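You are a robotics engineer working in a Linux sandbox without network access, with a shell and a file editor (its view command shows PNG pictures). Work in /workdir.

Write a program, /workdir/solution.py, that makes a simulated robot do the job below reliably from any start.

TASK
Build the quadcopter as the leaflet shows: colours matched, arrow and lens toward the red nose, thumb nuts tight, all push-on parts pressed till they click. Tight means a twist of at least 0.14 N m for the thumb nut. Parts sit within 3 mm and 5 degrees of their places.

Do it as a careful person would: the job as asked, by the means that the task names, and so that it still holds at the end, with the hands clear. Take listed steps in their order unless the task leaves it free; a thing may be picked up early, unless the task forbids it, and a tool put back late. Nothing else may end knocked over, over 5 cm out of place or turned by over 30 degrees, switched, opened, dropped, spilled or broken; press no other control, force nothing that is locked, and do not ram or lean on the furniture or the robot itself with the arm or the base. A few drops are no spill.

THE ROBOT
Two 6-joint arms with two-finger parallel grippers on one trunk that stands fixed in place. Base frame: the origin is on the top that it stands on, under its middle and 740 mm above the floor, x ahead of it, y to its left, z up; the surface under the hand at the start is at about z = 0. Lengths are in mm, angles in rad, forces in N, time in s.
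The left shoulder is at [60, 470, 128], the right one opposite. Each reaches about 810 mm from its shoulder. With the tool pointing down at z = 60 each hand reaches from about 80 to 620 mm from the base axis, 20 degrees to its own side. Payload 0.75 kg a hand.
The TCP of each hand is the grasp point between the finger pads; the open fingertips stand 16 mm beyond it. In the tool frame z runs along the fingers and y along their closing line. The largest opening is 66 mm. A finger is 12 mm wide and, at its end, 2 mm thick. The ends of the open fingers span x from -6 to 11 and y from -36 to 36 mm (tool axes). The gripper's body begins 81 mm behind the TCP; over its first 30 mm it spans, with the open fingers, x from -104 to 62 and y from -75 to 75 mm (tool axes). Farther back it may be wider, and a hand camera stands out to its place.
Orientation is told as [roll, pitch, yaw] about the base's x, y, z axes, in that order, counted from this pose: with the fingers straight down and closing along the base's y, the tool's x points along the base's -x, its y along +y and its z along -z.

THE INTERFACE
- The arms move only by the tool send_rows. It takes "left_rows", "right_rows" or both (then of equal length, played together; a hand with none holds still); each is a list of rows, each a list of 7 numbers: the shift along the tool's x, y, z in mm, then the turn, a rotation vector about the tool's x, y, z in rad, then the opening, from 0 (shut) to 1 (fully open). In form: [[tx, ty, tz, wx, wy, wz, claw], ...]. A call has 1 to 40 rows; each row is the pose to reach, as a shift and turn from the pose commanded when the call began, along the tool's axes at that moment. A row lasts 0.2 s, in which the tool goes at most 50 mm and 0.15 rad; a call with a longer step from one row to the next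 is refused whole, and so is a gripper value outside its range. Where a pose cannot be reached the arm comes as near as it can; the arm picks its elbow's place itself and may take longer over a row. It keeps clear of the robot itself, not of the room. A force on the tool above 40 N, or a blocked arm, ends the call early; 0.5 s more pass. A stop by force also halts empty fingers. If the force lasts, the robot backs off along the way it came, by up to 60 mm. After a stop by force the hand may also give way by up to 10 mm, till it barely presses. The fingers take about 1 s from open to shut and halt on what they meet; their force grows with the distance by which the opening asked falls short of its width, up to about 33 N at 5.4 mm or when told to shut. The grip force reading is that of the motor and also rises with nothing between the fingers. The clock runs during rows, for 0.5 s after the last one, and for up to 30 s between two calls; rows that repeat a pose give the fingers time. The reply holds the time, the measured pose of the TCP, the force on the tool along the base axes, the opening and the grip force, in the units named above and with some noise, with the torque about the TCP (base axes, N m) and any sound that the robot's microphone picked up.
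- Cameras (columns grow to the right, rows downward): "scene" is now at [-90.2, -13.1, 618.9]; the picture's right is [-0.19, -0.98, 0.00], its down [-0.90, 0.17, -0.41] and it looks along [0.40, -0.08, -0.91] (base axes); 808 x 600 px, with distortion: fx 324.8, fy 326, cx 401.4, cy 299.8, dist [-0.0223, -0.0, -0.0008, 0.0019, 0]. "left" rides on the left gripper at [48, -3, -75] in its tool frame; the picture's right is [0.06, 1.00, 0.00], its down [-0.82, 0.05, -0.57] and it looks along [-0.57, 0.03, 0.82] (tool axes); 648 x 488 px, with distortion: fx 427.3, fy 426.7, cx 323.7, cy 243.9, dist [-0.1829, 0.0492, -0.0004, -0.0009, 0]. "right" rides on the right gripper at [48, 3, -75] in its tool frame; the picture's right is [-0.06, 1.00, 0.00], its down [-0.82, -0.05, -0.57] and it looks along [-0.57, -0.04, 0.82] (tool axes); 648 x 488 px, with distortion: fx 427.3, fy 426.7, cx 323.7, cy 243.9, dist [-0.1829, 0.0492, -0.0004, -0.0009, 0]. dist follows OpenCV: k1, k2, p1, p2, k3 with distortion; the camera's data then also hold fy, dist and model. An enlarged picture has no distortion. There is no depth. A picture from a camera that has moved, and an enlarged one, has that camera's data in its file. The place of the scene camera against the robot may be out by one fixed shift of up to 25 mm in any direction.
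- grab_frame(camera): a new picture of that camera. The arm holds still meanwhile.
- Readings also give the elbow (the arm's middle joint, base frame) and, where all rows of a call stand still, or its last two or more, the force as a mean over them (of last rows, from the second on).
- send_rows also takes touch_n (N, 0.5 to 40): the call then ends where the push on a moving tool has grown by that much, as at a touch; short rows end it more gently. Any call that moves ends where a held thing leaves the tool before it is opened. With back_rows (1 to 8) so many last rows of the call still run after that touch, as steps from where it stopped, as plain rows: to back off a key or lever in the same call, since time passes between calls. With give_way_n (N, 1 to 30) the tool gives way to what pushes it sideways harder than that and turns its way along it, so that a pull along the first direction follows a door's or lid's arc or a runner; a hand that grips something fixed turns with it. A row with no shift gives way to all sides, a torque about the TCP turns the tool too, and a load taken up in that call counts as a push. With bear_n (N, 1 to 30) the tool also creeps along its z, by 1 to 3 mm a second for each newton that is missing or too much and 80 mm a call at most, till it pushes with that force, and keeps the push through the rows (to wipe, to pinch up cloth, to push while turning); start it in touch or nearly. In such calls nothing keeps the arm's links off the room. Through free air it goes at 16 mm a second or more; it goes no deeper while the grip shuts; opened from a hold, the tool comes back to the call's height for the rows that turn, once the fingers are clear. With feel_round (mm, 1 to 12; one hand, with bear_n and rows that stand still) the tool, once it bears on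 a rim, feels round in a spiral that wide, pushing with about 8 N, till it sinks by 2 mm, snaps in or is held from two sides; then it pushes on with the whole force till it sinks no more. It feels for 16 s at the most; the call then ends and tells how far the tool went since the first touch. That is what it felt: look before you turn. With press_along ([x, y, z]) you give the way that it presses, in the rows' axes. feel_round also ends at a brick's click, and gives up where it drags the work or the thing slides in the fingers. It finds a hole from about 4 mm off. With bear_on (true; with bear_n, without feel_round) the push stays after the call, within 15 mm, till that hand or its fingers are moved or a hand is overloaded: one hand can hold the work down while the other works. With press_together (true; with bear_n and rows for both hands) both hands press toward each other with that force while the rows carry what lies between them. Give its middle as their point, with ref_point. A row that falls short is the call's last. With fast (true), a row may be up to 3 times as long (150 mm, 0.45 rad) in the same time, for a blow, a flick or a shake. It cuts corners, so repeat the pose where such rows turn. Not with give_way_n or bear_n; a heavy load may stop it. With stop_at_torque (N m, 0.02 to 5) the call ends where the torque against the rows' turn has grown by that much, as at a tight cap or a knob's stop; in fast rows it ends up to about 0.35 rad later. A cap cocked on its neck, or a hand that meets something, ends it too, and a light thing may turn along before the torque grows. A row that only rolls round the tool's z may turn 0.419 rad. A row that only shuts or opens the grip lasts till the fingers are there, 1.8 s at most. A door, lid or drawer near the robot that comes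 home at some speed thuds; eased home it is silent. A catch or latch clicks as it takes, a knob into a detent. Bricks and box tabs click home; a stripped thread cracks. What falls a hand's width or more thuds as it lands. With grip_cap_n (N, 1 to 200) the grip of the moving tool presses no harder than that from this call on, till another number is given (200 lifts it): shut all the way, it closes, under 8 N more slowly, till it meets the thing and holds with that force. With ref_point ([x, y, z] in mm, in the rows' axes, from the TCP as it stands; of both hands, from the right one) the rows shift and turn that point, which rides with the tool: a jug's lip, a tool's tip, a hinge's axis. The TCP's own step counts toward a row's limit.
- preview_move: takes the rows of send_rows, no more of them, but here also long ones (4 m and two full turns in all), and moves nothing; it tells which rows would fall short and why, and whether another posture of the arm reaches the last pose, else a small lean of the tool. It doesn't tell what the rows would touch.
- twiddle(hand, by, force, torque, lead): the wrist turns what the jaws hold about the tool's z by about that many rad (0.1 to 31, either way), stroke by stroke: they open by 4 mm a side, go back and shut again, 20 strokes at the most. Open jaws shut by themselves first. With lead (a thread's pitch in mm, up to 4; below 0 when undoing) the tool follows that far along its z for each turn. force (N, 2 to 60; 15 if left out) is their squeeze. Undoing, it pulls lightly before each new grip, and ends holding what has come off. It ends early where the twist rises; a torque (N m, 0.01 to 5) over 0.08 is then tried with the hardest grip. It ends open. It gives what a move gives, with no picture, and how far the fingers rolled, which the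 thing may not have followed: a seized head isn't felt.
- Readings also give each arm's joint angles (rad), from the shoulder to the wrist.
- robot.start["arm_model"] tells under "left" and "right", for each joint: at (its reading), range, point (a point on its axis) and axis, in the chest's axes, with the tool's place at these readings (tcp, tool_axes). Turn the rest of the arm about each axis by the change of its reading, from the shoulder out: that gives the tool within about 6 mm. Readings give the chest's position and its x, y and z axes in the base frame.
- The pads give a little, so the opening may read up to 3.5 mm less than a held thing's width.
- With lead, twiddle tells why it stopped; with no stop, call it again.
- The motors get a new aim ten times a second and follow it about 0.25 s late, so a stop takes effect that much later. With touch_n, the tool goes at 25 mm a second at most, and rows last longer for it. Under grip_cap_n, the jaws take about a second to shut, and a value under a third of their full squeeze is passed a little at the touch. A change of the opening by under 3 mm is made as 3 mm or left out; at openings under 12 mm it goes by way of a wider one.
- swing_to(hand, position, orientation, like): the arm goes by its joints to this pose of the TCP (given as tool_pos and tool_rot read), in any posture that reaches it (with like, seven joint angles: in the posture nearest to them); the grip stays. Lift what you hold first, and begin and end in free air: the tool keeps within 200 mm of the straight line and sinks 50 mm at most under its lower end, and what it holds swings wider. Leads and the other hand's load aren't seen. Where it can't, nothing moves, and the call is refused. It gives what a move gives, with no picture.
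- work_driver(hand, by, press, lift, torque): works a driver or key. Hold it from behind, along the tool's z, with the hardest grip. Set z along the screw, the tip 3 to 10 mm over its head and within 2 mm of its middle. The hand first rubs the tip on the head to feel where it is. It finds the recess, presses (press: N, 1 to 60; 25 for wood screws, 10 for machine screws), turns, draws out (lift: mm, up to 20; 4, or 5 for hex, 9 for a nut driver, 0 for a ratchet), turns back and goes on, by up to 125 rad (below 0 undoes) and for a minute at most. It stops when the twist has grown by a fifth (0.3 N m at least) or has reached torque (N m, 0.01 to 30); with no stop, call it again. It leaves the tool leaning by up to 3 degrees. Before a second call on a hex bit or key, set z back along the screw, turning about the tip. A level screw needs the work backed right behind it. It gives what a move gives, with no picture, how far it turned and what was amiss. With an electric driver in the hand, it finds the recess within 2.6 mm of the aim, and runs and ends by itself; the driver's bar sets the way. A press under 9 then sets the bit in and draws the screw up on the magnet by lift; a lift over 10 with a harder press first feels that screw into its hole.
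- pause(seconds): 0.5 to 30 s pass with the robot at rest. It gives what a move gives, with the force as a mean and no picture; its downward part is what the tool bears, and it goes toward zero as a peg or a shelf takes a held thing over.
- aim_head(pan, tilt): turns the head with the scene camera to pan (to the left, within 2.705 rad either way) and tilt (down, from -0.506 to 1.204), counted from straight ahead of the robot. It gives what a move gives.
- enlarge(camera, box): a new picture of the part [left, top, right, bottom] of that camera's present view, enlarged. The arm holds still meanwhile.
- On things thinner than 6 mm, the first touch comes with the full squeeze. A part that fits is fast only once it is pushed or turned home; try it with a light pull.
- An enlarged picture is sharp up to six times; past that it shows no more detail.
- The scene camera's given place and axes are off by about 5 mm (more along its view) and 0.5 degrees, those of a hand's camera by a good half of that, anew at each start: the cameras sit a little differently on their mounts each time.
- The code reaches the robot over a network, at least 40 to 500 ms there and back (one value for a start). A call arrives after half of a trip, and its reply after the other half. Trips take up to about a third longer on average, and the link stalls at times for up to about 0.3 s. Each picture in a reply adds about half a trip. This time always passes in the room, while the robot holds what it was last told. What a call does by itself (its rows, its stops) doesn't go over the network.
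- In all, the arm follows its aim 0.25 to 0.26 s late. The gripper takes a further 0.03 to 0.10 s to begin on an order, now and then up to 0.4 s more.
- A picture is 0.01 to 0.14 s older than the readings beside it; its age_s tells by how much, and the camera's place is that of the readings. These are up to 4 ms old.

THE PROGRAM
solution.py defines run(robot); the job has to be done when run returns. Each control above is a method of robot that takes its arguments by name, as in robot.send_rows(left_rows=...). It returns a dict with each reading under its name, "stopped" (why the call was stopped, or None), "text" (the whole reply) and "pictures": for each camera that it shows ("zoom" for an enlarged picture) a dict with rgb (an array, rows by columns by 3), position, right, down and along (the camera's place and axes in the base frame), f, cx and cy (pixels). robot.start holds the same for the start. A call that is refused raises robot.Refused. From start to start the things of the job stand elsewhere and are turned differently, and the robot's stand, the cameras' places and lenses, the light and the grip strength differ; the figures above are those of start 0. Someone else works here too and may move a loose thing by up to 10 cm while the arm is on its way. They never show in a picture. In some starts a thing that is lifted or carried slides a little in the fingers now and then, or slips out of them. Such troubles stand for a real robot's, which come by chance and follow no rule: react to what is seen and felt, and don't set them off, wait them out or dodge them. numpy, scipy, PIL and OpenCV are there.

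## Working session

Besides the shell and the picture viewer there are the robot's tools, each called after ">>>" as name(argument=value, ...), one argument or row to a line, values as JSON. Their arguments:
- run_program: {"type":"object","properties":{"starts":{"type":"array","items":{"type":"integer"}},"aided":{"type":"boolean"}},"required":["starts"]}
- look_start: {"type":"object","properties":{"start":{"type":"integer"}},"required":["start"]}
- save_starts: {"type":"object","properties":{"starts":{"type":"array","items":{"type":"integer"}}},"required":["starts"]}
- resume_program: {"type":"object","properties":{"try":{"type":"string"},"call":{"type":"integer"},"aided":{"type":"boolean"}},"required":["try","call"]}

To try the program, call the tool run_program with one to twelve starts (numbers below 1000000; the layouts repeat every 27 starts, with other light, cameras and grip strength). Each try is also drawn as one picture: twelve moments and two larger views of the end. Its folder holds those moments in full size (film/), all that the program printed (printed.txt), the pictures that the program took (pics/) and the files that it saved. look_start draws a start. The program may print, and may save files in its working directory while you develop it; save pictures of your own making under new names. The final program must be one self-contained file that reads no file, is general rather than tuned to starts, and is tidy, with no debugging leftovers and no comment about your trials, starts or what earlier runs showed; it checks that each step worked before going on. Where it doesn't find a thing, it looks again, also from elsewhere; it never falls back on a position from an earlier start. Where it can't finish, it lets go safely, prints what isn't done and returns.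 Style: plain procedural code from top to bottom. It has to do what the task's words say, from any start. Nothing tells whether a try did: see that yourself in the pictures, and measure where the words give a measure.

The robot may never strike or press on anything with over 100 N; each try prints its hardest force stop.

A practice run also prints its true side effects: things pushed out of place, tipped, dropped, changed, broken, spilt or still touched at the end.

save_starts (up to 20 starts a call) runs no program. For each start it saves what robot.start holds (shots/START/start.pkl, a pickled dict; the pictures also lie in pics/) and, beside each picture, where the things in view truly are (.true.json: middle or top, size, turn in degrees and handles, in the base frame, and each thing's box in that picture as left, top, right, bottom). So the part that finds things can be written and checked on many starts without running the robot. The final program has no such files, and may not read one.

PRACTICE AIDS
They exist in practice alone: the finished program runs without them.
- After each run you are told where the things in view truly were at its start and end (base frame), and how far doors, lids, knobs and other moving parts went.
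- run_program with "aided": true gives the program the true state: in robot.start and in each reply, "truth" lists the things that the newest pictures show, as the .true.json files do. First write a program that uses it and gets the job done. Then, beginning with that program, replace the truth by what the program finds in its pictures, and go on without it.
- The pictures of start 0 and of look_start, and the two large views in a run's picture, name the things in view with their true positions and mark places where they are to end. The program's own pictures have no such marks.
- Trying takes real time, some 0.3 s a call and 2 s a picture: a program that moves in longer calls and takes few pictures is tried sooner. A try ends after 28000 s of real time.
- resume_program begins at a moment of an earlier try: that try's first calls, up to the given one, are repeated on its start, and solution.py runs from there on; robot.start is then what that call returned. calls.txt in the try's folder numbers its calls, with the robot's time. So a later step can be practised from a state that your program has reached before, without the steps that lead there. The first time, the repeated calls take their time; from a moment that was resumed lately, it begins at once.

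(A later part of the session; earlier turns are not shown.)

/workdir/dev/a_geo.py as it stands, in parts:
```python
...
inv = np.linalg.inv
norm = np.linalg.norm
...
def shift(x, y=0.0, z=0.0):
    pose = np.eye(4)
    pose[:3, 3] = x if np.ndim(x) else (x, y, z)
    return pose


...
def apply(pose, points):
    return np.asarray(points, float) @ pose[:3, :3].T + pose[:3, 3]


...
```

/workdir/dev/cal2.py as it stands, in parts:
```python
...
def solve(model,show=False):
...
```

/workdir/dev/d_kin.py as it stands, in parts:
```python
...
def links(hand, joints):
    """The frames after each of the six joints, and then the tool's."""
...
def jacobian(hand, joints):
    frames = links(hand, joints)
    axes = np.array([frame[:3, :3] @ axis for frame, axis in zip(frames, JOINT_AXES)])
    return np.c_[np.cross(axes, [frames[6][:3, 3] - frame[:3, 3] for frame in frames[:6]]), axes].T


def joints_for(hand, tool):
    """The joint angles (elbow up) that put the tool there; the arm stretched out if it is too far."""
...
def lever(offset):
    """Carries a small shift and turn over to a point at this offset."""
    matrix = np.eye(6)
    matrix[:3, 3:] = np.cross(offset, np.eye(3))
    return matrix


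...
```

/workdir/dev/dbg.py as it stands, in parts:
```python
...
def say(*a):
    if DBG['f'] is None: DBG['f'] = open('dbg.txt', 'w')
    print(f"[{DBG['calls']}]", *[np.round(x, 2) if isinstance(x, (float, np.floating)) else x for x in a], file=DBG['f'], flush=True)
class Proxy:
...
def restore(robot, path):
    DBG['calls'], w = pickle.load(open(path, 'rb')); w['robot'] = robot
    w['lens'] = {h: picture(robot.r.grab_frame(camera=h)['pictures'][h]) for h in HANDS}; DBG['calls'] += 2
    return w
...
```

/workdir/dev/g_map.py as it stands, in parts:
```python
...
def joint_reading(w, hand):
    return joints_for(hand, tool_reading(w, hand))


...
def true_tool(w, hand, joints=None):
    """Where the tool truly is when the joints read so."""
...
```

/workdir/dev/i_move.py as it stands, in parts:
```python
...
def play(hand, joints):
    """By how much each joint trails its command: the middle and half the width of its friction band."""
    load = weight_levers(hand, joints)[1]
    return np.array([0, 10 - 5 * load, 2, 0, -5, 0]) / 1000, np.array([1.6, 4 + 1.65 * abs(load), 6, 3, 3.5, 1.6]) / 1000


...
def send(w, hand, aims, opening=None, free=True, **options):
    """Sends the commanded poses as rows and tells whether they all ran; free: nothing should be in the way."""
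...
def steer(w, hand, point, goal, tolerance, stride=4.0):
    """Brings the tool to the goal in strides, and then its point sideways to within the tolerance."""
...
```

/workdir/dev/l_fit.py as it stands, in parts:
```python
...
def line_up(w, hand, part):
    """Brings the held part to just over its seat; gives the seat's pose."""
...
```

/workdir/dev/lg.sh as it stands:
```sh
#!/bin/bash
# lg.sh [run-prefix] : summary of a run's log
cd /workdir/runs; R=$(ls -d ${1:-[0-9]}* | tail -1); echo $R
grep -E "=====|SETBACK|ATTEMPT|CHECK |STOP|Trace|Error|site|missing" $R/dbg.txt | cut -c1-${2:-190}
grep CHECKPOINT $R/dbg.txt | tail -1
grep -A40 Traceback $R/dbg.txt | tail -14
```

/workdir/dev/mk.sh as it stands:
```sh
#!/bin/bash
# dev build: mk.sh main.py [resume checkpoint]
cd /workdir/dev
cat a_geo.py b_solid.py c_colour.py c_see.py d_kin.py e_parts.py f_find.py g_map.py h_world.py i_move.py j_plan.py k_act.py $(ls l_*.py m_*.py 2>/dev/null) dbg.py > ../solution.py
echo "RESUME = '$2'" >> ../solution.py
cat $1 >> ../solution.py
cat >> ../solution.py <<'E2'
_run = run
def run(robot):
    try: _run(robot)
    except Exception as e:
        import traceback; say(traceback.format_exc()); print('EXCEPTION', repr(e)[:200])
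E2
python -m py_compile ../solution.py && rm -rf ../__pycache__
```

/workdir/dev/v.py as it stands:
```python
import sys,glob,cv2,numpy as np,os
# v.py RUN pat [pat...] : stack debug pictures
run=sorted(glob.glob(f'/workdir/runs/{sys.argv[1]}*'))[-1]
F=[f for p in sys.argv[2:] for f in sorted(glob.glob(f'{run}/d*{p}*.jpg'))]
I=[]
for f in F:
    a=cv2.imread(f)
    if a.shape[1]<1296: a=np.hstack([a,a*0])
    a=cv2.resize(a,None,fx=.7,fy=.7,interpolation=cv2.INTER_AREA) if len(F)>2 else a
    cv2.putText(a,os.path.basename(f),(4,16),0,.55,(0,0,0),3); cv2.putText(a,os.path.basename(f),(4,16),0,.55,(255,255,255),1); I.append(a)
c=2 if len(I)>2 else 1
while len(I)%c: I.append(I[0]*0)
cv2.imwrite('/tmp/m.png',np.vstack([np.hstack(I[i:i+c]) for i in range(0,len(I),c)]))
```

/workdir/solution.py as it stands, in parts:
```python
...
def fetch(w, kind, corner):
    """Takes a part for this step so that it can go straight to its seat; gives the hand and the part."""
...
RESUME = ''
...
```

```bash
/workdir/dev/lg.sh 040; /workdir/dev/lg.sh 041
```

```text
040_start7
[29] missing []
[29] site [218.  15.] 90.0 6.05 31.23
[29] ===== carry orange propeller 0.0 right [273.03   2.9    8.99] [ 350. -160.]
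[60] ===== carry body 0.0 right [172.69  24.38  14.49] [218.  15.]
[89] ===== fetch purple arm 0 2.9 left lean 20.05 [322.62 397.46  19.48]
[125] ATTEMPT purple arm 0 height 20.81
[150] ATTEMPT purple arm 1 height 0.04
[157] CHECK purple arm False q 0.82 off seat [-0.06  0.14  0.29 -0.05  0.6   0.1 ]
[157] ===== fetch orange arm 1 3.6 left lean 20.05 [379.12 230.21  19.53]
[208] ATTEMPT orange arm 0 height 0.3
[215] CHECK orange arm False q 0.82 off seat [-0.2  -0.23  0.06 -0.09  0.17 -0.17]
[215] ===== fetch purple arm 2 4.1 left lean 0.0 [252.9  390.59  19.57]
[262] ATTEMPT purple arm 0 height -0.28
[269] CHECK purple arm False q 0.75 off seat [-0.66 -0.07 -0.59 -0.15  0.01  0.51]
[269] ===== fetch orange arm 3 2.9 left lean 20.05 [226.03 244.24  19.35]
[321] ATTEMPT orange arm 0 height -0.56
[328] CHECK orange arm False q 0.82 off seat [-0.44 -0.19  0.1   0.11  0.34  0.47]
[328] ===== fetch deck None 0.0 left lean 0.0 [496.22 417.42   6.98]
[365] ATTEMPT deck 0 height -0.19
[372] CHECK deck False q 0.78 off seat [-0.13 -0.01 -0.27 -0.05  0.12  0.  ]
[372] ===== fetch nut 0 0.9 right lean 0.0 [ 463.69 -184.85    6.49]
[410] ATTEMPT nut 0 height 3.49
[467] SETBACK nut 0 the right hand is held up
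[475] CHECK nut False q 0.57 off seat [ 0.95 -0.04 -0.03 -0.18 -0.29  1.27]
[517] ===== fetch nut 1 0.7 right lean 0.0 [ 218.96 -134.16    6.43]
[550] ATTEMPT nut 0 height 3.73
[673] CHECK nut True q 0.56 off seat [0.2  0.39 0.03 0.77 1.22 0.58]
[673] ===== fetch nut 2 1.0 right lean 0.0 [354.   -13.32   6.47]
[703] ATTEMPT nut 0 height 4.63
[716] ATTEMPT nut 1 height 4.0
[829] CHECK nut True q 0.58 off seat [-1.   -0.08  1.54 -0.37  3.22  0.24]
[829] ===== carry nut 3.4 right [ 191.12 -454.48    6.5 ] [ 310. -460.]
[853] ===== fetch nut 3 1.2 right lean 0.0 [ 309.75 -457.94    6.52]
[886] ATTEMPT nut 0 height 3.66
[907] SETBACK nut 3 the right hand is held up
[914] CHECK nut False q 0.54 off seat [-0.    0.26 -0.06  0.43  0.22 -0.55]
[998] ===== fetch controller None 0.0 left lean 0.0 [315.84 141.11   6.83]
[1031] ATTEMPT controller 0 height 0.84
[1038] CHECK controller True q 0.61 off seat [ 1.04  0.55  2.04  1.67 -2.17  0.11]
[1038] ===== fetch canopy None 0.7 right lean 0.0 [ 258.47 -240.6    12.3 ]
[1084] ATTEMPT canopy 0 height 5.48
[1096] ATTEMPT canopy 1 height 5.11
[1102] ATTEMPT canopy 2 height 4.59
[1113] ATTEMPT canopy 3 height 5.5
[1125] ATTEMPT canopy 4 height 4.94
[1136] ATTEMPT canopy 5 height 4.69
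[1145] ATTEMPT canopy 6 height 5.23
[1156] ATTEMPT canopy 7 height 5.31
[1169] ATTEMPT canopy 8 height 5.46
[1180] ATTEMPT canopy 9 height 5.34
[1180] SETBACK canopy None the canopy does not go onto its seat
[1193] ===== fetch canopy None 0.7 right lean 0.0 [ 231.07 -199.22   12.12]
[1231] ATTEMPT canopy 0 height 4.55
[1243] ATTEMPT canopy 1 height 2.06
[1251] CHECK canopy True q 0.9 off seat [-0.24  0.02  1.08  0.14 -0.04  0.01]
[1251] ===== fetch battery None 0.7 right lean 9.74 [ 115.47 -180.27   12.92]
[1287] ATTEMPT battery 0 height 9.93
[1305] ATTEMPT battery 1 height 1.45
[1314] CHECK battery True q 0.86 off seat [-0.34  0.15  0.89  0.43  0.37 -0.07]
[1314] ===== fetch camera None 1.7 right lean 0.0 [ 458.44 -125.99   10.95]
[1356] ATTEMPT camera 0 height 1.74
[1364] CHECK camera True q 0.74 off seat [-0.4   0.03  0.55  0.02 -0.27 -0.03]
[1364] ===== carry antenna 1.2 left [459.04 228.28   7.69] [450. 240.]
[1393] ===== fetch antenna None 1.2 left lean 9.74 [452.43 237.32  23.03]
[1432] ATTEMPT antenna 0 height 3.04
[1440] CHECK antenna True q 0.79 off seat [ 0.6  -0.19  2.83 -0.04  0.53  0.63]
[1440] ===== fetch purple propeller 0 1.8 right lean 9.74 [ 380.86 -322.75    8.88]
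[1481] ATTEMPT purple propeller 0 height 1.19
[1490] CHECK purple propeller True q 0.72 off seat [ 0.   -0.08  0.51  0.5   0.23  0.35]
[1490] ===== fetch orange propeller 1 0.7 right lean 0.0 [ 350.28 -160.09    8.88]
[1525] ATTEMPT orange propeller 0 height 1.41
[1535] CHECK orange propeller True q 0.72 off seat [ 0.35 -0.48  1.67 -1.18  0.25  0.  ]
[1535] ===== carry purple propeller 6.6 right [ 645.46 -304.94    8.85] [ 450. -300.]
[1563] ===== fetch purple propeller 2 0.7 right lean 0.0 [ 451.76 -299.18    8.87]
[1600] ATTEMPT purple propeller 0 height -0.82
[1610] CHECK purple propeller True q 0.7 off seat [0.02 0.22 0.6  0.76 0.01 0.27]
[1610] ===== fetch orange propeller 3 3.2 right lean 20.05 [ 242.15 -351.03    8.82]
[1650] ATTEMPT orange propeller 0 height 0.78
[1660] CHECK orange propeller True q 0.65 off seat [-2.48  1.32 -1.02 -1.71  2.39 -0.42]
[1660] CHECKPOINT propeller3 cpu 87 real 1291
ls: cannot access '041*': No such file or directory
grep: /dbg.txt: No such file or directory
grep: /dbg.txt: No such file or directory
grep: /dbg.txt: No such file or directory
```

View /workdir/runs/040_start0/film.png

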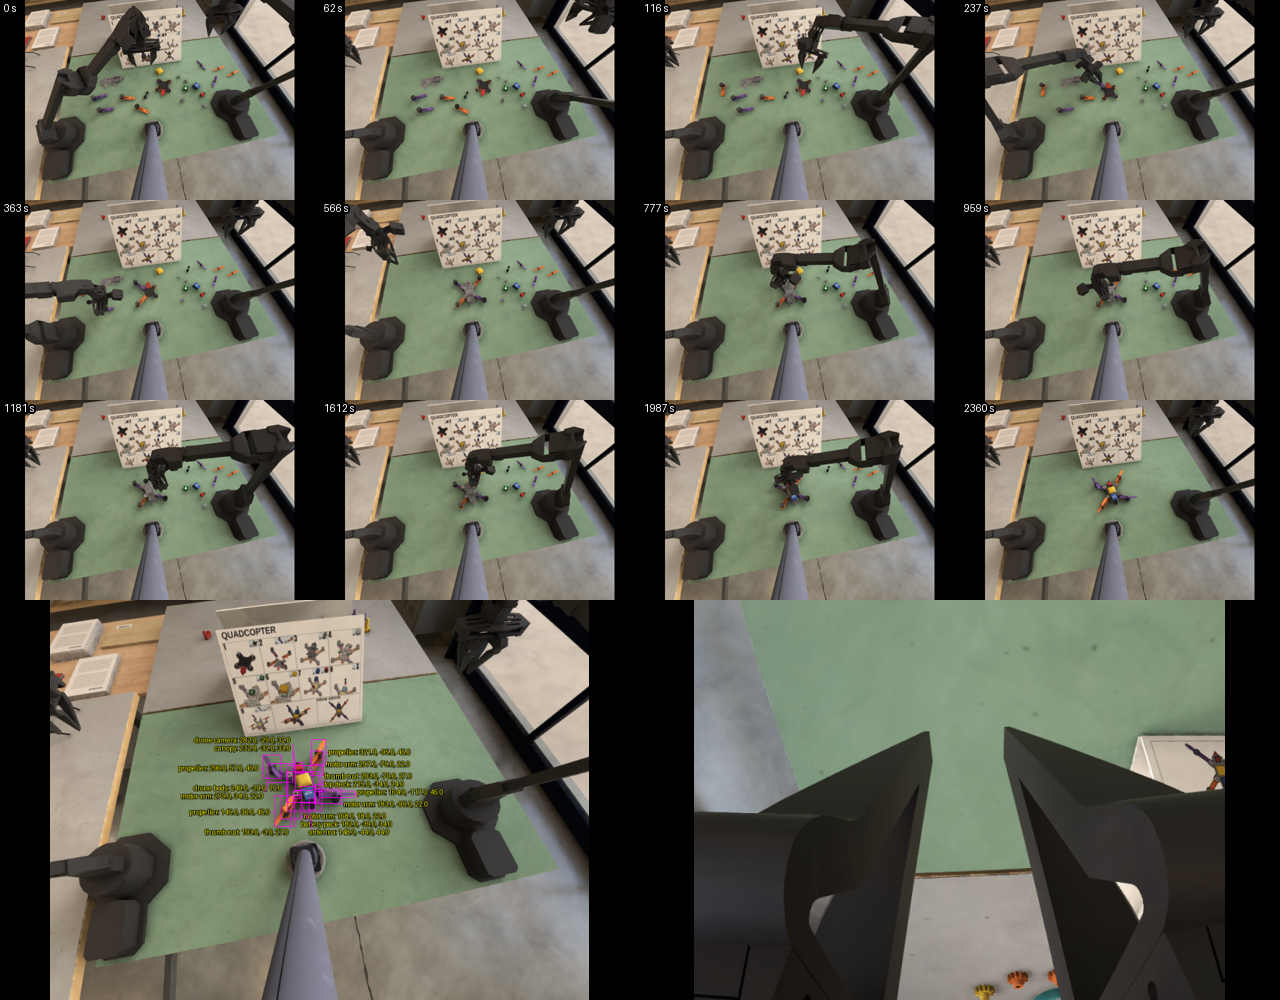

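```bash
/workdir/dev/lg.sh 040_start0 | grep -vE "=====" ; cp /workdir/solution.py /workdir/dev/old/sol_040.py; ls /workdir/runs/040_start0 | grep -vE "^(d|ck)[0-9]"; du -sh /workdir/runs; df -h /workdir | tail -1
```

```text
040_start0
[29] missing []
[29] site [232. -15.] 0.0 6.21 22.98
[165] ATTEMPT purple arm 0 height -0.57
[172] CHECK purple arm False q 0.75 off seat [-0.15 -0.71  0.37 -0.43  0.01  0.28]
[223] ATTEMPT orange arm 0 height -0.0
[230] CHECK orange arm False q 0.84 off seat [ 0.02 -0.03  0.13 -0.36 -0.19 -0.01]
[277] ATTEMPT purple arm 0 height -0.98
[284] CHECK purple arm False q 0.82 off seat [ 1.14  0.42 -1.53  0.79 -1.04 -0.64]
[333] ATTEMPT orange arm 0 height -0.35
[340] CHECK orange arm False q 0.87 off seat [ 0.16  0.11 -0.31 -0.34  0.23 -0.37]
[377] ATTEMPT deck 0 height -0.76
[384] CHECK deck False q 0.73 off seat [-0.15 -0.02 -0.43 -0.16  0.06  0.  ]
[416] ATTEMPT nut 0 height 3.95
[508] CHECK nut True q 0.56 off seat [-0.22  0.12  0.01 -0.15  1.15  0.13]
[541] ATTEMPT nut 0 height 4.25
[720] CHECK nut True q 0.58 off seat [-0.17 -0.2  -0.19  0.45  0.1  -0.42]
[750] ATTEMPT nut 0 height 4.1
[913] CHECK nut True q 0.6 off seat [-0.88 -1.43  2.19 -2.52  1.   -0.31]
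[945] ATTEMPT nut 0 height 4.28
[1039] CHECK nut True q 0.56 off seat [-0.1  -2.31  2.   -4.59  1.38  0.71]
[1070] ATTEMPT controller 0 height 1.71
[1078] CHECK controller True q 0.72 off seat [-1.34  0.04  2.34  0.47  2.8  -0.12]
[1118] ATTEMPT canopy 0 height 2.07
[1127] CHECK canopy True q 0.98 off seat [ 0.18  0.02  1.43  0.3  -0.3  -0.11]
[1166] ATTEMPT battery 0 height 2.19
[1173] CHECK battery True q 0.85 off seat [ 0.21  0.07  0.56  0.08 -0.09  0.7 ]
[1204] ATTEMPT camera 0 height 1.66
[1213] CHECK camera True q 0.71 off seat [-1.34 -0.    0.58  0.33 -0.23 -1.13]
[1249] ATTEMPT antenna 0 height 2.58
[1256] CHECK antenna True q 0.59 off seat [-0.17  0.01  1.51 -0.16 -0.04 -0.6 ]
[1296] ATTEMPT purple propeller 0 height 1.28
[1306] CHECK purple propeller True q 0.73 off seat [-0.09 -0.33  0.85 -1.16 -1.24 -0.03]
[1347] ATTEMPT orange propeller 0 height 1.12
[1357] CHECK orange propeller True q 0.72 off seat [-0.28  0.06  1.2  -0.4   1.66  0.13]
[1399] ATTEMPT purple propeller 0 height 0.89
[1407] CHECK purple propeller True q 0.71 off seat [-0.18 -0.16  0.37 -0.25  2.44 -0.53]
[1445] ATTEMPT orange propeller 0 height 1.46
[1455] CHECK orange propeller True q 0.74 off seat [-0.45  0.46  1.83  1.53  0.36 -0.03]
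[1455] CHECKPOINT propeller3 cpu 80 real 1239
calls.txt
dbg.txt
film
film.png
pics
printed.txt
solution.py
2.0G	/workdir/runs
/dev/vda        252G  3.6G   78G   5% /
```

```bash
cd /workdir/runs/040_start7; sed -n '/^\[1038\] =====/,/^\[1251\] CHECK/p' dbg.txt | grep -vE "observe|match|grip|CHECKPOINT" | cut -c1-120 | awk '/lower/{l=$0;next} /nudge/{print l} {print}' | head -90; cd /workdir/dev; python v.py 040_start7 10[6-8]?_seat 123?_seat 1251
```

```text
[1038] ===== fetch canopy None 0.7 right lean 0.0 [ 258.47 -240.6    12.3 ]
[1053] closed 40.8 33.1 [0.84 1.18 1.34 0.08 0.11 0.05]
[1058] base 0.58 [-0.04  0.05 -0.03 -0.04  0.01 -0.  ]
[1058] seat moved [-0.22 -0.85 -0.21 -0.   -0.04 -0.02]
[1062] base 0.53 [-0.08 -0.07 -0.15 -0.02  0.1  -0.09]
[1062] seat moved [ 0.23 -0.19 -0.25  0.18 -0.   -0.04]
[1074] at mouth [ 0.77 -0.21  0.68  0.02  0.16 -0.02]
[1083]    lower 1.08 [-0.52  0.79  5.47  1.67 -0.36  0.01]
[1084]    nudge [-0.5   0.79  5.48  1.96 -0.47  0.08]
[1084] ATTEMPT canopy 0 height 5.48
[1087] base 0.57 [-0.03 -0.03 -0.36  0.04  0.42 -0.03]
[1087] seat moved [-0.28 -0.34 -0.59 -0.28  0.09  0.04]
[1095]    lower 1.51 [-0.17  0.81  5.11  0.2  -0.17  0.09]
[1096]    nudge [-0.17  0.81  5.11  0.2  -0.17  0.09]
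[1096] ATTEMPT canopy 1 height 5.11
[1101]    lower 2.07 [ 0.58  1.52  4.69 -0.6   0.09  0.03]
[1102]    nudge [ 0.48  1.51  4.59 -0.37  0.04  0.05]
[1102] ATTEMPT canopy 2 height 4.59
[1105] base 0.6 [ 0.1  -0.01 -0.22 -0.    0.31  0.02]
[1105] seat moved [ 0.14  0.01 -0.48 -0.42  0.01 -0.05]
[1112]    lower 1.94 [ 0.3   1.22  5.4   1.28 -0.28  0.11]
[1113]    nudge [ 0.29  1.24  5.5   1.33 -0.27  0.17]
[1113] ATTEMPT canopy 3 height 5.5
[1121]    lower 3.23 [ 0.67  1.3   6.21  0.58 -0.07  0.12]
[1122]    nudge [ 0.46  0.75  5.31  0.46 -0.01  0.12]
[1124]    lower 1.91 [ 0.75  2.17  5.03 -0.06  0.09  0.14]
[1125]    nudge [ 0.69  2.15  4.94 -0.17 -0.03  0.14]
[1125] ATTEMPT canopy 4 height 4.94
[1128] base 0.58 [ 0.08  0.02 -0.18 -0.03  0.21 -0.  ]
[1128] seat moved [ 0.12  0.75 -0.25 -0.26 -0.07 -0.03]
[1135]    lower 0.83 [-0.08  0.46  4.8   1.38 -0.45  0.41]
[1136]    nudge [-0.09  0.4   4.69  1.79 -0.5   0.31]
[1136] ATTEMPT canopy 5 height 4.69
[1144]    lower 1.44 [ 0.33  1.42  5.23  0.29 -0.26  0.22]
[1145]    nudge [ 0.34  1.39  5.23  0.17 -0.26  0.21]
[1145] ATTEMPT canopy 6 height 5.23
[1148] base 0.53 [ 0.02  0.01 -0.07 -0.02  0.2  -0.02]
[1148] seat moved [-0.09  0.14 -0.14 -0.23 -0.04 -0.  ]
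[1155]    lower 2.15 [ 0.58  0.84  5.31  0.63 -0.24  0.22]
[1156]    nudge [ 0.5   0.84  5.31  0.92 -0.35  0.24]
[1156] ATTEMPT canopy 7 height 5.31
[1164]    lower 6.32 [ 0.02  1.45  9.22 -0.17  0.02  0.15]
[1165]    nudge [-0.76  1.1   6.53 -0.56  0.02  0.03]
[1168]    lower 1.43 [-0.79  1.49  5.44 -0.85  0.13  0.02]
[1169]    nudge [-0.78  1.42  5.46 -1.08  0.12  0.06]
[1169] ATTEMPT canopy 8 height 5.46
[1172] base 0.59 [-0.22 -0.06 -0.31  0.03  0.33 -0.03]
[1172] seat moved [-0.01 -0.25 -0.23 -0.23  0.07 -0.03]
[1179]    lower 1.65 [ 0.41  0.45  5.44  0.87 -0.06  0.12]
[1180]    nudge [ 0.41  0.35  5.34  0.87 -0.06  0.12]
[1180] ATTEMPT canopy 9 height 5.34
[1180] SETBACK canopy None the canopy does not go onto its seat
[1193] ===== fetch canopy None 0.7 right lean 0.0 [ 231.07 -199.22   12.12]
[1207] closed 40.8 32.8 [ 0.04 -0.25  0.77 -0.14 -0.24 -0.27]
[1212] base 0.55 [ 0.04  0.03 -0.13 -0.04 -0.02  0.05]
[1212] seat moved [-0.05  0.45 -0.64  0.11 -0.01 -0.06]
[1216] base 0.54 [-0.07 -0.01 -0.13 -0.01  0.15  0.01]
[1216] seat moved [ 0.12 -0.18 -0.09  0.03 -0.    0.04]
[1221] at mouth [-0.41 -0.41  0.09 -0.37  0.14 -0.02]
[1230]    lower 0.49 [ 0.14  1.36  4.55  0.34 -0.    0.06]
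[1231]    nudge [ 0.14  1.26  4.55  0.34 -0.    0.06]
[1231] ATTEMPT canopy 0 height 4.55
[1234] base 0.55 [ 0.1   0.02 -0.2   0.03  0.28  0.03]
[1234] seat moved [-0.23 -0.03 -0.34 -0.37  0.02  0.06]
[1242]    lower -1.89 [ 0.14  1.44  2.16  1.2  -0.4  -0.03]
[1243]    nudge [ 0.14  1.44  2.06  1.2  -0.4  -0.03]
[1243] ATTEMPT canopy 1 height 2.06
[1244]    pressed 9 -0.19 [-0.4, -3.6, 11.5]
[1245] send_rows TEXT None ['heard: snap']
[1245]    pressed 13 -1.08 [2.2, 2.4, 19.7]
[1251] CHECK canopy True q 0.9 off seat [-0.24  0.02  1.08  0.14 -0.04  0.01]
```

View /tmp/m.png

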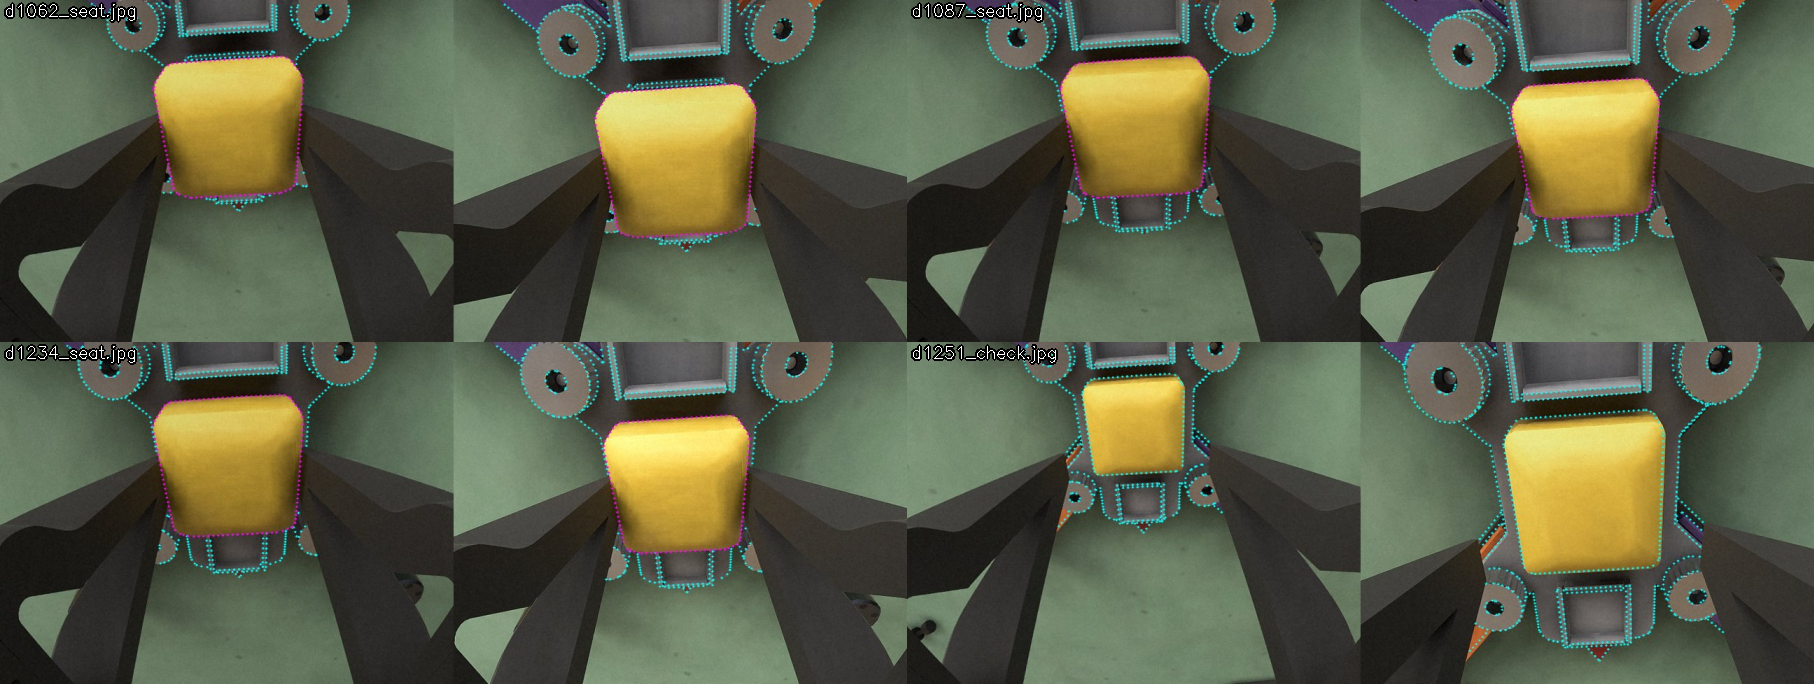

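```bash
cd /workdir/runs/040_start7; sed -n '/^\[1074\] at mouth/,/^\[1145\] ATT/p;/^\[1221\] at mouth/,/^\[1243\] ATT/p' dbg.txt | grep -E "lower|ATT|mouth|grip" | cut -c1-100; cd ../040_start0; sed -n '/fetch canopy/,/CHECK canopy/p' dbg.txt | grep -E "lower|ATT|mouth|nudge|pressed" | cut -c1-100
```

```text
[1074] at mouth [ 0.77 -0.21  0.68  0.02  0.16 -0.02]
[1075]    lower 14.68 [-0.01  1.41 16.46  0.31  0.05 -0.01]
[1076]    lower 12.98 [-0.5  -0.35 12.47  0.26  0.06  0.01]
[1077]    lower 11.28 [-0.71 -0.31 10.57  0.44  0.07 -0.02]
[1078]    lower 9.58 [-0.98 -1.09  8.08  0.56 -0.04  0.  ]
[1079]    lower 7.88 [-0.9  -0.67  8.07  0.62  0.02 -0.06]
[1080]    lower 6.18 [-0.28  0.75  8.06  0.97 -0.09  0.01]
[1081]    lower 4.48 [-0.45  0.7   5.27  1.15 -0.2  -0.02]
[1082]    lower 2.78 [-0.43  0.78  5.27  1.38 -0.31 -0.01]
[1083]    lower 1.08 [-0.52  0.79  5.47  1.67 -0.36  0.01]
[1084] ATTEMPT canopy 0 height 5.48
[1087] grip canopy q 0.91 1 change [ 0.01 -0.   -0.01  0.02 -0.06  0.02] open 40.8
[1092]    lower 6.61 [-0.1   1.15  6.7   0.03 -0.07 -0.05]
[1093]    lower 4.91 [-0.2   0.64  5.11  0.03 -0.06 -0.04]
[1094]    lower 3.21 [-0.18  0.65  5.11  0.03 -0.12 -0.04]
[1095]    lower 1.51 [-0.17  0.81  5.11  0.2  -0.17  0.09]
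[1096] ATTEMPT canopy 1 height 5.11
[1099]    lower 5.47 [ 0.51  1.31  6.17 -0.88  0.31  0.  ]
[1100]    lower 3.77 [ 0.72  2.11  5.66 -0.6   0.26  0.02]
[1101]    lower 2.07 [ 0.58  1.52  4.69 -0.6   0.09  0.03]
[1102] ATTEMPT canopy 2 height 4.59
[1105] grip canopy q 0.89 1 change [ 0.09 -0.01 -0.01 -0.01  0.29 -0.02] open 40.8
[1110]    lower 5.34 [ 0.19  0.58  5.43  0.59 -0.18  0.02]
[1111]    lower 3.64 [ 0.17  0.88  5.31  0.88 -0.17 -0.02]
[1112]    lower 1.94 [ 0.3   1.22  5.4   1.28 -0.28  0.11]
[1113] ATTEMPT canopy 3 height 5.5
[1119]    lower 6.63 [0.73 0.8  9.22 0.23 0.09 0.03]
[1120]    lower 4.93 [ 0.76  1.    6.61  0.58 -0.01  0.12]
[1121]    lower 3.23 [ 0.67  1.3   6.21  0.58 -0.07  0.12]
[1123]    lower 3.61 [ 0.39  0.62  5.33 -0.47  0.31  0.  ]
[1124]    lower 1.91 [ 0.75  2.17  5.03 -0.06  0.09  0.14]
[1125] ATTEMPT canopy 4 height 4.94
[1128] grip canopy q 0.95 1 change [-0.04  0.    0.03  0.01  0.14 -0.01] open 40.8
[1132]    lower 5.93 [-0.27  0.08  6.52  0.29 -0.08 -0.01]
[1133]    lower 4.23 [-0.16  0.26  5.01  0.57 -0.13  0.13]
[1134]    lower 2.53 [-0.13  0.27  4.91  0.86 -0.24  0.26]
[1135]    lower 0.83 [-0.08  0.46  4.8   1.38 -0.45  0.41]
[1136] ATTEMPT canopy 5 height 4.69
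[1141]    lower 6.54 [ 0.2   0.67  6.93  0.11 -0.15  0.2 ]
[1142]    lower 4.84 [ 0.34  1.5   6.33  0.17 -0.26  0.21]
[1143]    lower 3.14 [ 0.33  1.42  5.33  0.29 -0.26  0.22]
[1144]    lower 1.44 [ 0.33  1.42  5.23  0.29 -0.26  0.22]
[1145] ATTEMPT canopy 6 height 5.23
[1221] at mouth [-0.41 -0.41  0.09 -0.37  0.14 -0.02]
[1222]    lower 14.09 [-0.51 -0.32 15.29 -0.36  0.14 -0.02]
[1223]    lower 12.39 [-0.23 -0.36 11.39 -0.65  0.25 -0.02]
[1224]    lower 10.69 [-0.43  0.26 10.28 -0.59  0.26 -0.02]
[1225]    lower 8.99 [-0.42 -0.12  7.68 -0.47  0.2  -0.11]
[1226]    lower 7.29 [-0.43 -0.13  7.57 -0.47  0.26  0.  ]
[1227]    lower 5.59 [-0.01  0.47  6.98 -0.47  0.21  0.  ]
[1228]    lower 3.89 [ 0.21  1.01  4.76 -0.06  0.1   0.04]
[1229]    lower 2.19 [0.21 1.05 4.75 0.05 0.1  0.04]
[1230]    lower 0.49 [ 0.14  1.36  4.55  0.34 -0.    0.06]
[1231] ATTEMPT canopy 0 height 4.55
[1234] grip canopy q 0.88 1 change [ 0.16 -0.   -0.06 -0.02  0.76 -0.  ] open 40.8
[1238]    lower 4.91 [-0.03  0.44  5.58  0.38 -0.08  0.03]
[1239]    lower 3.21 [ 0.29  0.72  4.18  0.61 -0.19  0.05]
[1240]    lower 1.51 [ 0.4   1.18  3.17  0.79 -0.24  0.01]
[1241]    lower -0.19 [ 0.11  1.33  2.26  0.91 -0.29  0.02]
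[1242]    lower -1.89 [ 0.14  1.44  2.16  1.2  -0.4  -0.03]
[1243] ATTEMPT canopy 1 height 2.06
[1107] at mouth [ 0.25 -0.    0.4   0.2   0.07 -0.14]
[1108]    lower 14.4 [ 0.06 -1.16 14.02  0.09  0.06 -0.14]
[1109]    lower 12.7 [-0.01 -0.48 12.43 -0.22  0.26 -0.14]
[1110]    lower 11.0 [ 0.3  -0.14 11.04 -0.33  0.25 -0.15]
[1111]    lower 9.3 [ 0.19  0.01  9.85 -0.45  0.3  -0.15]
[1112]    lower 7.6 [ 0.01 -0.27  7.54 -0.33  0.25 -0.15]
[1113]    lower 5.9 [-0.1  -0.84  5.43 -0.22  0.27 -0.15]
[1114]    lower 4.2 [-0.16 -0.47  4.1   0.02  0.17 -0.26]
[1115]    lower 2.5 [ 0.09  0.04  2.69  0.09  0.06 -0.26]
[1116]    lower 0.8 [ 0.08  0.28  2.18  0.2   0.08 -0.26]
[1117]    lower -0.9 [ 0.18  0.52  2.07  0.31  0.09 -0.2 ]
[1118]    nudge [ 0.1   0.52  2.07  0.32  0.03 -0.2 ]
[1118] ATTEMPT canopy 0 height 2.07
[1119]    pressed 9 -0.11 [0.8, 4.0, 14.7]
[1120]    pressed 13 -0.2 [1.0, 5.3, 19.3]
[1121]    pressed 17 -1.0 [3.3, 8.5, 24.1]
```

```bash
cd /workdir/runs/040_start7; sed -n '/^\[440\]/,/^\[467\] SETB/p' dbg.txt | tail -7| cut -c1-150; sed -n '/^\[886\] ATT/,/^\[907\] SETB/p' dbg.txt | cut -c1-150; grep -h "STROKE" ../040_start*/dbg.txt | grep -v "twist 0.0$"; grep -h "twist" ../040_start*/dbg.txt | grep "tip z" | awk '{print $NF}' | python -c "
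import sys,numpy as np
z=np.array([float(l) for l in sys.stdin]); print(len(z),np.percentile(z,[0,5,25,50,75,95,100]))"; cd /workdir/dev;  python v.py 040_start7 046?_nut 090?_nut
```

```text
[886] ATTEMPT nut 0 height 3.66
[888]       twist 0.05 0.09 j6 2.84 tip z 8.2
[888] STROKE 0 twist 0.0
[893]   observe body 0.36 [ 0.49  0.1  -0.58 -0.58 -0.65  0.83]
[893] drone turned 0.78 nut 0.56 [-0.14 -0.44  3.96]
[900]       twist 0.07 0.01 j6 2.85 tip z 7.38
[900] STROKE 1 twist 0.0
[905]   observe body 0.37 [ 0.54  0.36  0.14 -0.38 -0.45 -0.27]
[905] drone turned -0.32 nut 0.55 [-0.01 -0.09  3.8 ]
[907] SETBACK nut 3 the right hand is held up
[502] STROKE 7 twist 0.38
[714] STROKE 12 twist 0.4
[907] STROKE 12 twist 0.36
[1033] STROKE 7 twist 0.34
[513] STROKE 2 twist 0.29
[667] STROKE 8 twist 0.35
[823] STROKE 8 twist 0.33
[994] STROKE 5 twist 0.31
93 [4.68  5.368 6.37  7.06  7.59  8.556 9.07 ]
```

View /tmp/m.png

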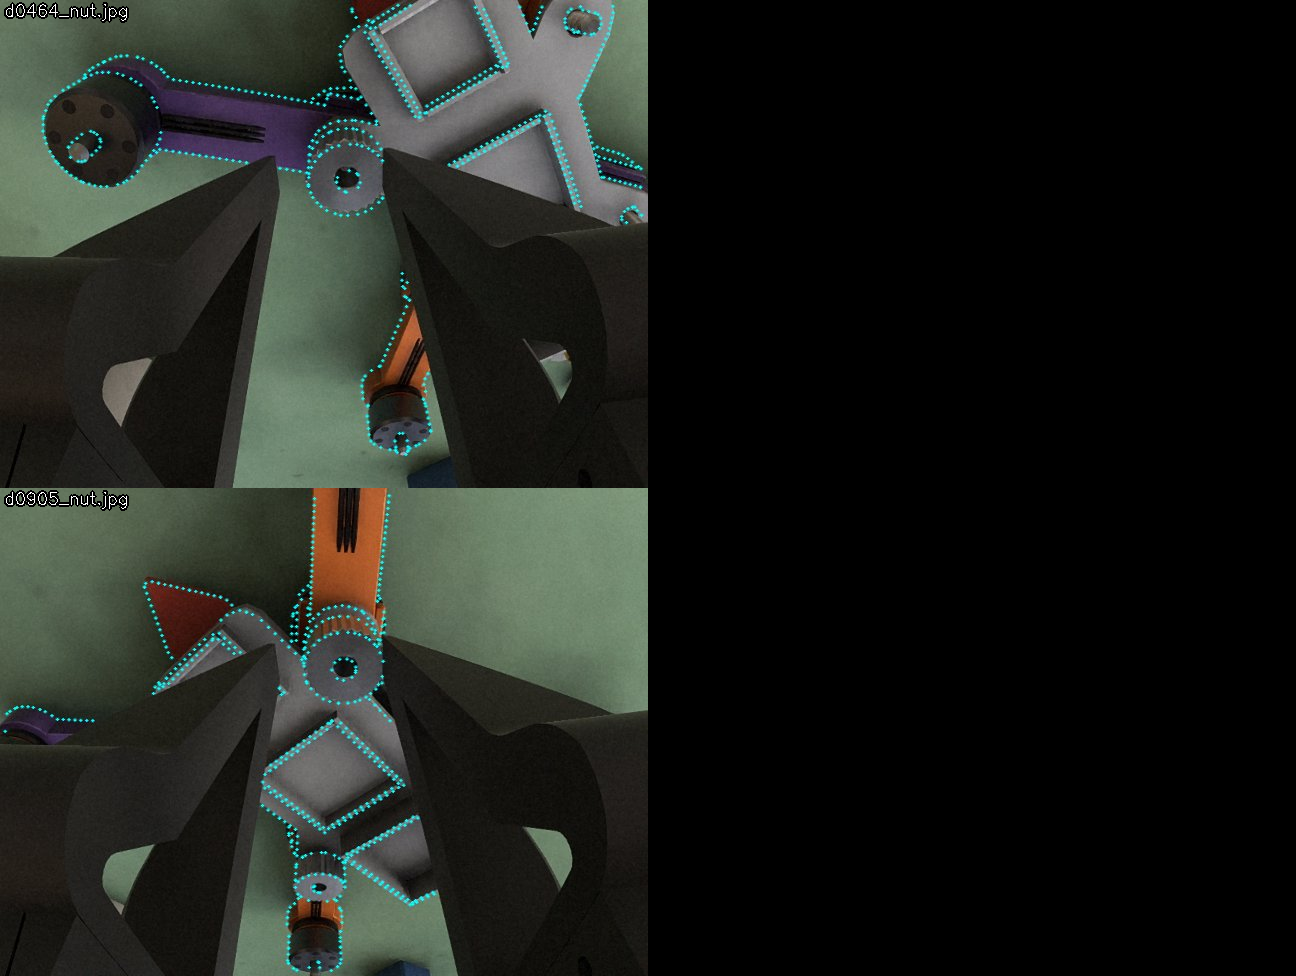

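```bash
cd /workdir/dev; ls /workdir/runs/040_start7/ck*; cat > x22.py <<'E'
def fine(w, hand, point, place, joints_used, first=0.6, tol=0.2):
    ways = np.zeros(6); log=[]
    for _ in range(7):
        joints, tool = joint_reading(w, hand), true_tool(w, hand)
        miss = (place - apply(tool, point))[:2]
        J = (lever(tool[:3, :3] @ point) @ jacobian(hand, joints))[:2][:, joints_used]
        need = np.linalg.solve(J, miss); mm = need * norm(J, axis=0)
        log.append(np.round(mm,1).tolist())
        if norm(miss) < tol: break
        cmd = joints_for(hand, w["aim"][hand]); middle, half = play(hand, joints)
        for j, d, m in zip(joints_used, need, mm):
            if abs(m) < tol * 0.7: continue
            if ways[j] == np.sign(d): cmd[j] += d
            else:
                edge = joints[j] + middle[j] + np.sign(d) * half[j] * first
                cmd[j] = (max if d > 0 else min)(edge, cmd[j] if False else edge) + d
            ways[j] = np.sign(d)
        send(w, hand, [links(hand, cmd)[6]] * 2, free=False)
    say('FINE', joints_used, log)
def run(robot):
    robot = Proxy(robot)
    w = restore(robot, RESUME)
    hand, part = fetch(w, 'canopy', None)
    target = line_up(w, hand, part); point = part['grip'][:3,3]
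    rng = np.random.default_rng(0)
    for t in range(12):
        goal = shift(*rng.uniform(-1,1,2), 22) @ target
        miss = steer(w, hand, point, goal @ inv(part['grip']), 1.5, 4)
        fine(w, hand, point, goal[:3,3], [[0,4],[3,4],[0,2]][t%3])
        j0 = joint_reading(w, hand); cmd = joints_for(hand, w['aim'][hand]); middle, half = play(hand, j0)
        J = (lever(true_tool(w,hand)[:3, :3] @ point) @ jacobian(hand, j0))[:3]
        say('  lag/half', (cmd-j0-middle)/half)
        p0 = apply(true_tool(w, hand), point)
        cmd[1] = j0[1] + middle[1] + half[1]
        for k in range(3):
            cmd[1] += -1.7 / J[2,1]
            send(w, hand, [links(hand, cmd)[6]] * 2, free=False)
            d = apply(true_tool(w, hand), point) - p0
            say('  J2', d, 'lateral surprise', d[:2] - J[:2,1] / J[2,1] * d[2], (joint_reading(w, hand) - j0) * 1000)
E
./mk.sh x22.py /workdir/runs/040_start7/ck1038_controllerNone.pkl
```

```text
/workdir/runs/040_start7/ck0029_survey.pkl
/workdir/runs/040_start7/ck0157_arm0.pkl
/workdir/runs/040_start7/ck0215_arm1.pkl
/workdir/runs/040_start7/ck0269_arm2.pkl
/workdir/runs/040_start7/ck0328_arm3.pkl
/workdir/runs/040_start7/ck0372_deckNone.pkl
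/workdir/runs/040_start7/ck0467_setback.pkl
/workdir/runs/040_start7/ck0517_nut0.pkl
/workdir/runs/040_start7/ck0673_nut1.pkl
/workdir/runs/040_start7/ck0829_nut2.pkl
/workdir/runs/040_start7/ck0907_setback.pkl
/workdir/runs/040_start7/ck0998_nut3.pkl
/workdir/runs/040_start7/ck1038_controllerNone.pkl
/workdir/runs/040_start7/ck1180_setback.pkl
/workdir/runs/040_start7/ck1251_canopyNone.pkl
/workdir/runs/040_start7/ck1314_batteryNone.pkl
/workdir/runs/040_start7/ck1364_cameraNone.pkl
/workdir/runs/040_start7/ck1440_antennaNone.pkl
/workdir/runs/040_start7/ck1490_propeller0.pkl
/workdir/runs/040_start7/ck1535_propeller1.pkl
/workdir/runs/040_start7/ck1610_propeller2.pkl
/workdir/runs/040_start7/ck1660_propeller3.pkl
```

>>> resume_program(
  try="040_start7",
  call=1038,
)

```text
start 7: the program ran to its end; ended at 1779 s after 166 calls; force stops 0; side effects: qc canopy is still touched; picture: runs/041_start7/film.png
truly, at the start (base frame, mm): drone body middle [172.0, 27.0, 15.0], turned 16.0 degrees; motor arm middle [223.0, 246.0, 19.0], turned 63.0 degrees; motor arm middle [250.0, 392.0, 19.0], turned 115.0 degrees; motor arm middle [377.0, 233.0, 19.0], turned 80.0 degrees; motor arm middle [320.0, 399.0, 19.0], turned 99.0 degrees; top deck middle [492.0, 420.0, 7.0], turned 10.0 degrees; flight controller middle [314.0, 143.0, 7.0], turned 159.0 degrees; canopy middle [259.0, -237.0, 12.0], turned -15.0 degrees; battery pack middle [116.0, -178.0, 13.0], turned 101.0 degrees; antenna middle [456.0, 231.0, 8.0], turned -147.0 degrees; propeller middle [645.0, -300.0, 9.0], turned 146.0 degrees; propeller middle [243.0, -348.0, 9.0], turned 21.0 degrees; propeller middle [381.0, -319.0, 9.0], turned -34.0 degrees; thumb nut middle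 [353.0, -10.0, 7.0], turned 145.0 degrees; thumb nut middle [463.0, -180.0, 7.0], turned 43.0 degrees; quadcopter leaflet middle [628.0, 8.0, 133.0], turned -84.0 degrees
truly, at the end (base frame, mm): drone body middle [213.0, 31.0, 15.0], turned -179.0 degrees; motor arm middle [269.0, 74.0, 22.0], turned 48.0 degrees; motor arm middle [272.0, -42.0, 22.0], turned -43.0 degrees; motor arm middle [159.0, -45.0, 22.0], turned -132.0 degrees; motor arm middle [154.0, 68.0, 22.0], turned 139.0 degrees; top deck middle [214.0, -4.0, 24.0], turned -179.0 degrees; flight controller middle [214.0, 13.0, 28.0], turned -178.0 degrees; canopy middle [213.0, 12.0, 47.0], turned 2.0 degrees; battery pack middle [116.0, -178.0, 13.0], turned 101.0 degrees; propeller middle [350.0, -157.0, 9.0], turned 0.0 degrees; propeller middle [243.0, -348.0, 9.0], turned 21.0 degrees; propeller middle [381.0, -319.0, 9.0], turned -34.0 degrees; thumb nut middle [248.0, -19.0, 27.0], turned -169.0 degrees; thumb nut middle [246.0, 49.0, 27.0], turned -165.0 degrees; thumb nut middle [180.0, -21.0, 27.0], turned -65.0 degrees; thumb nut middle [179.0, 47.0, 27.0], turned -108.0 degrees
```

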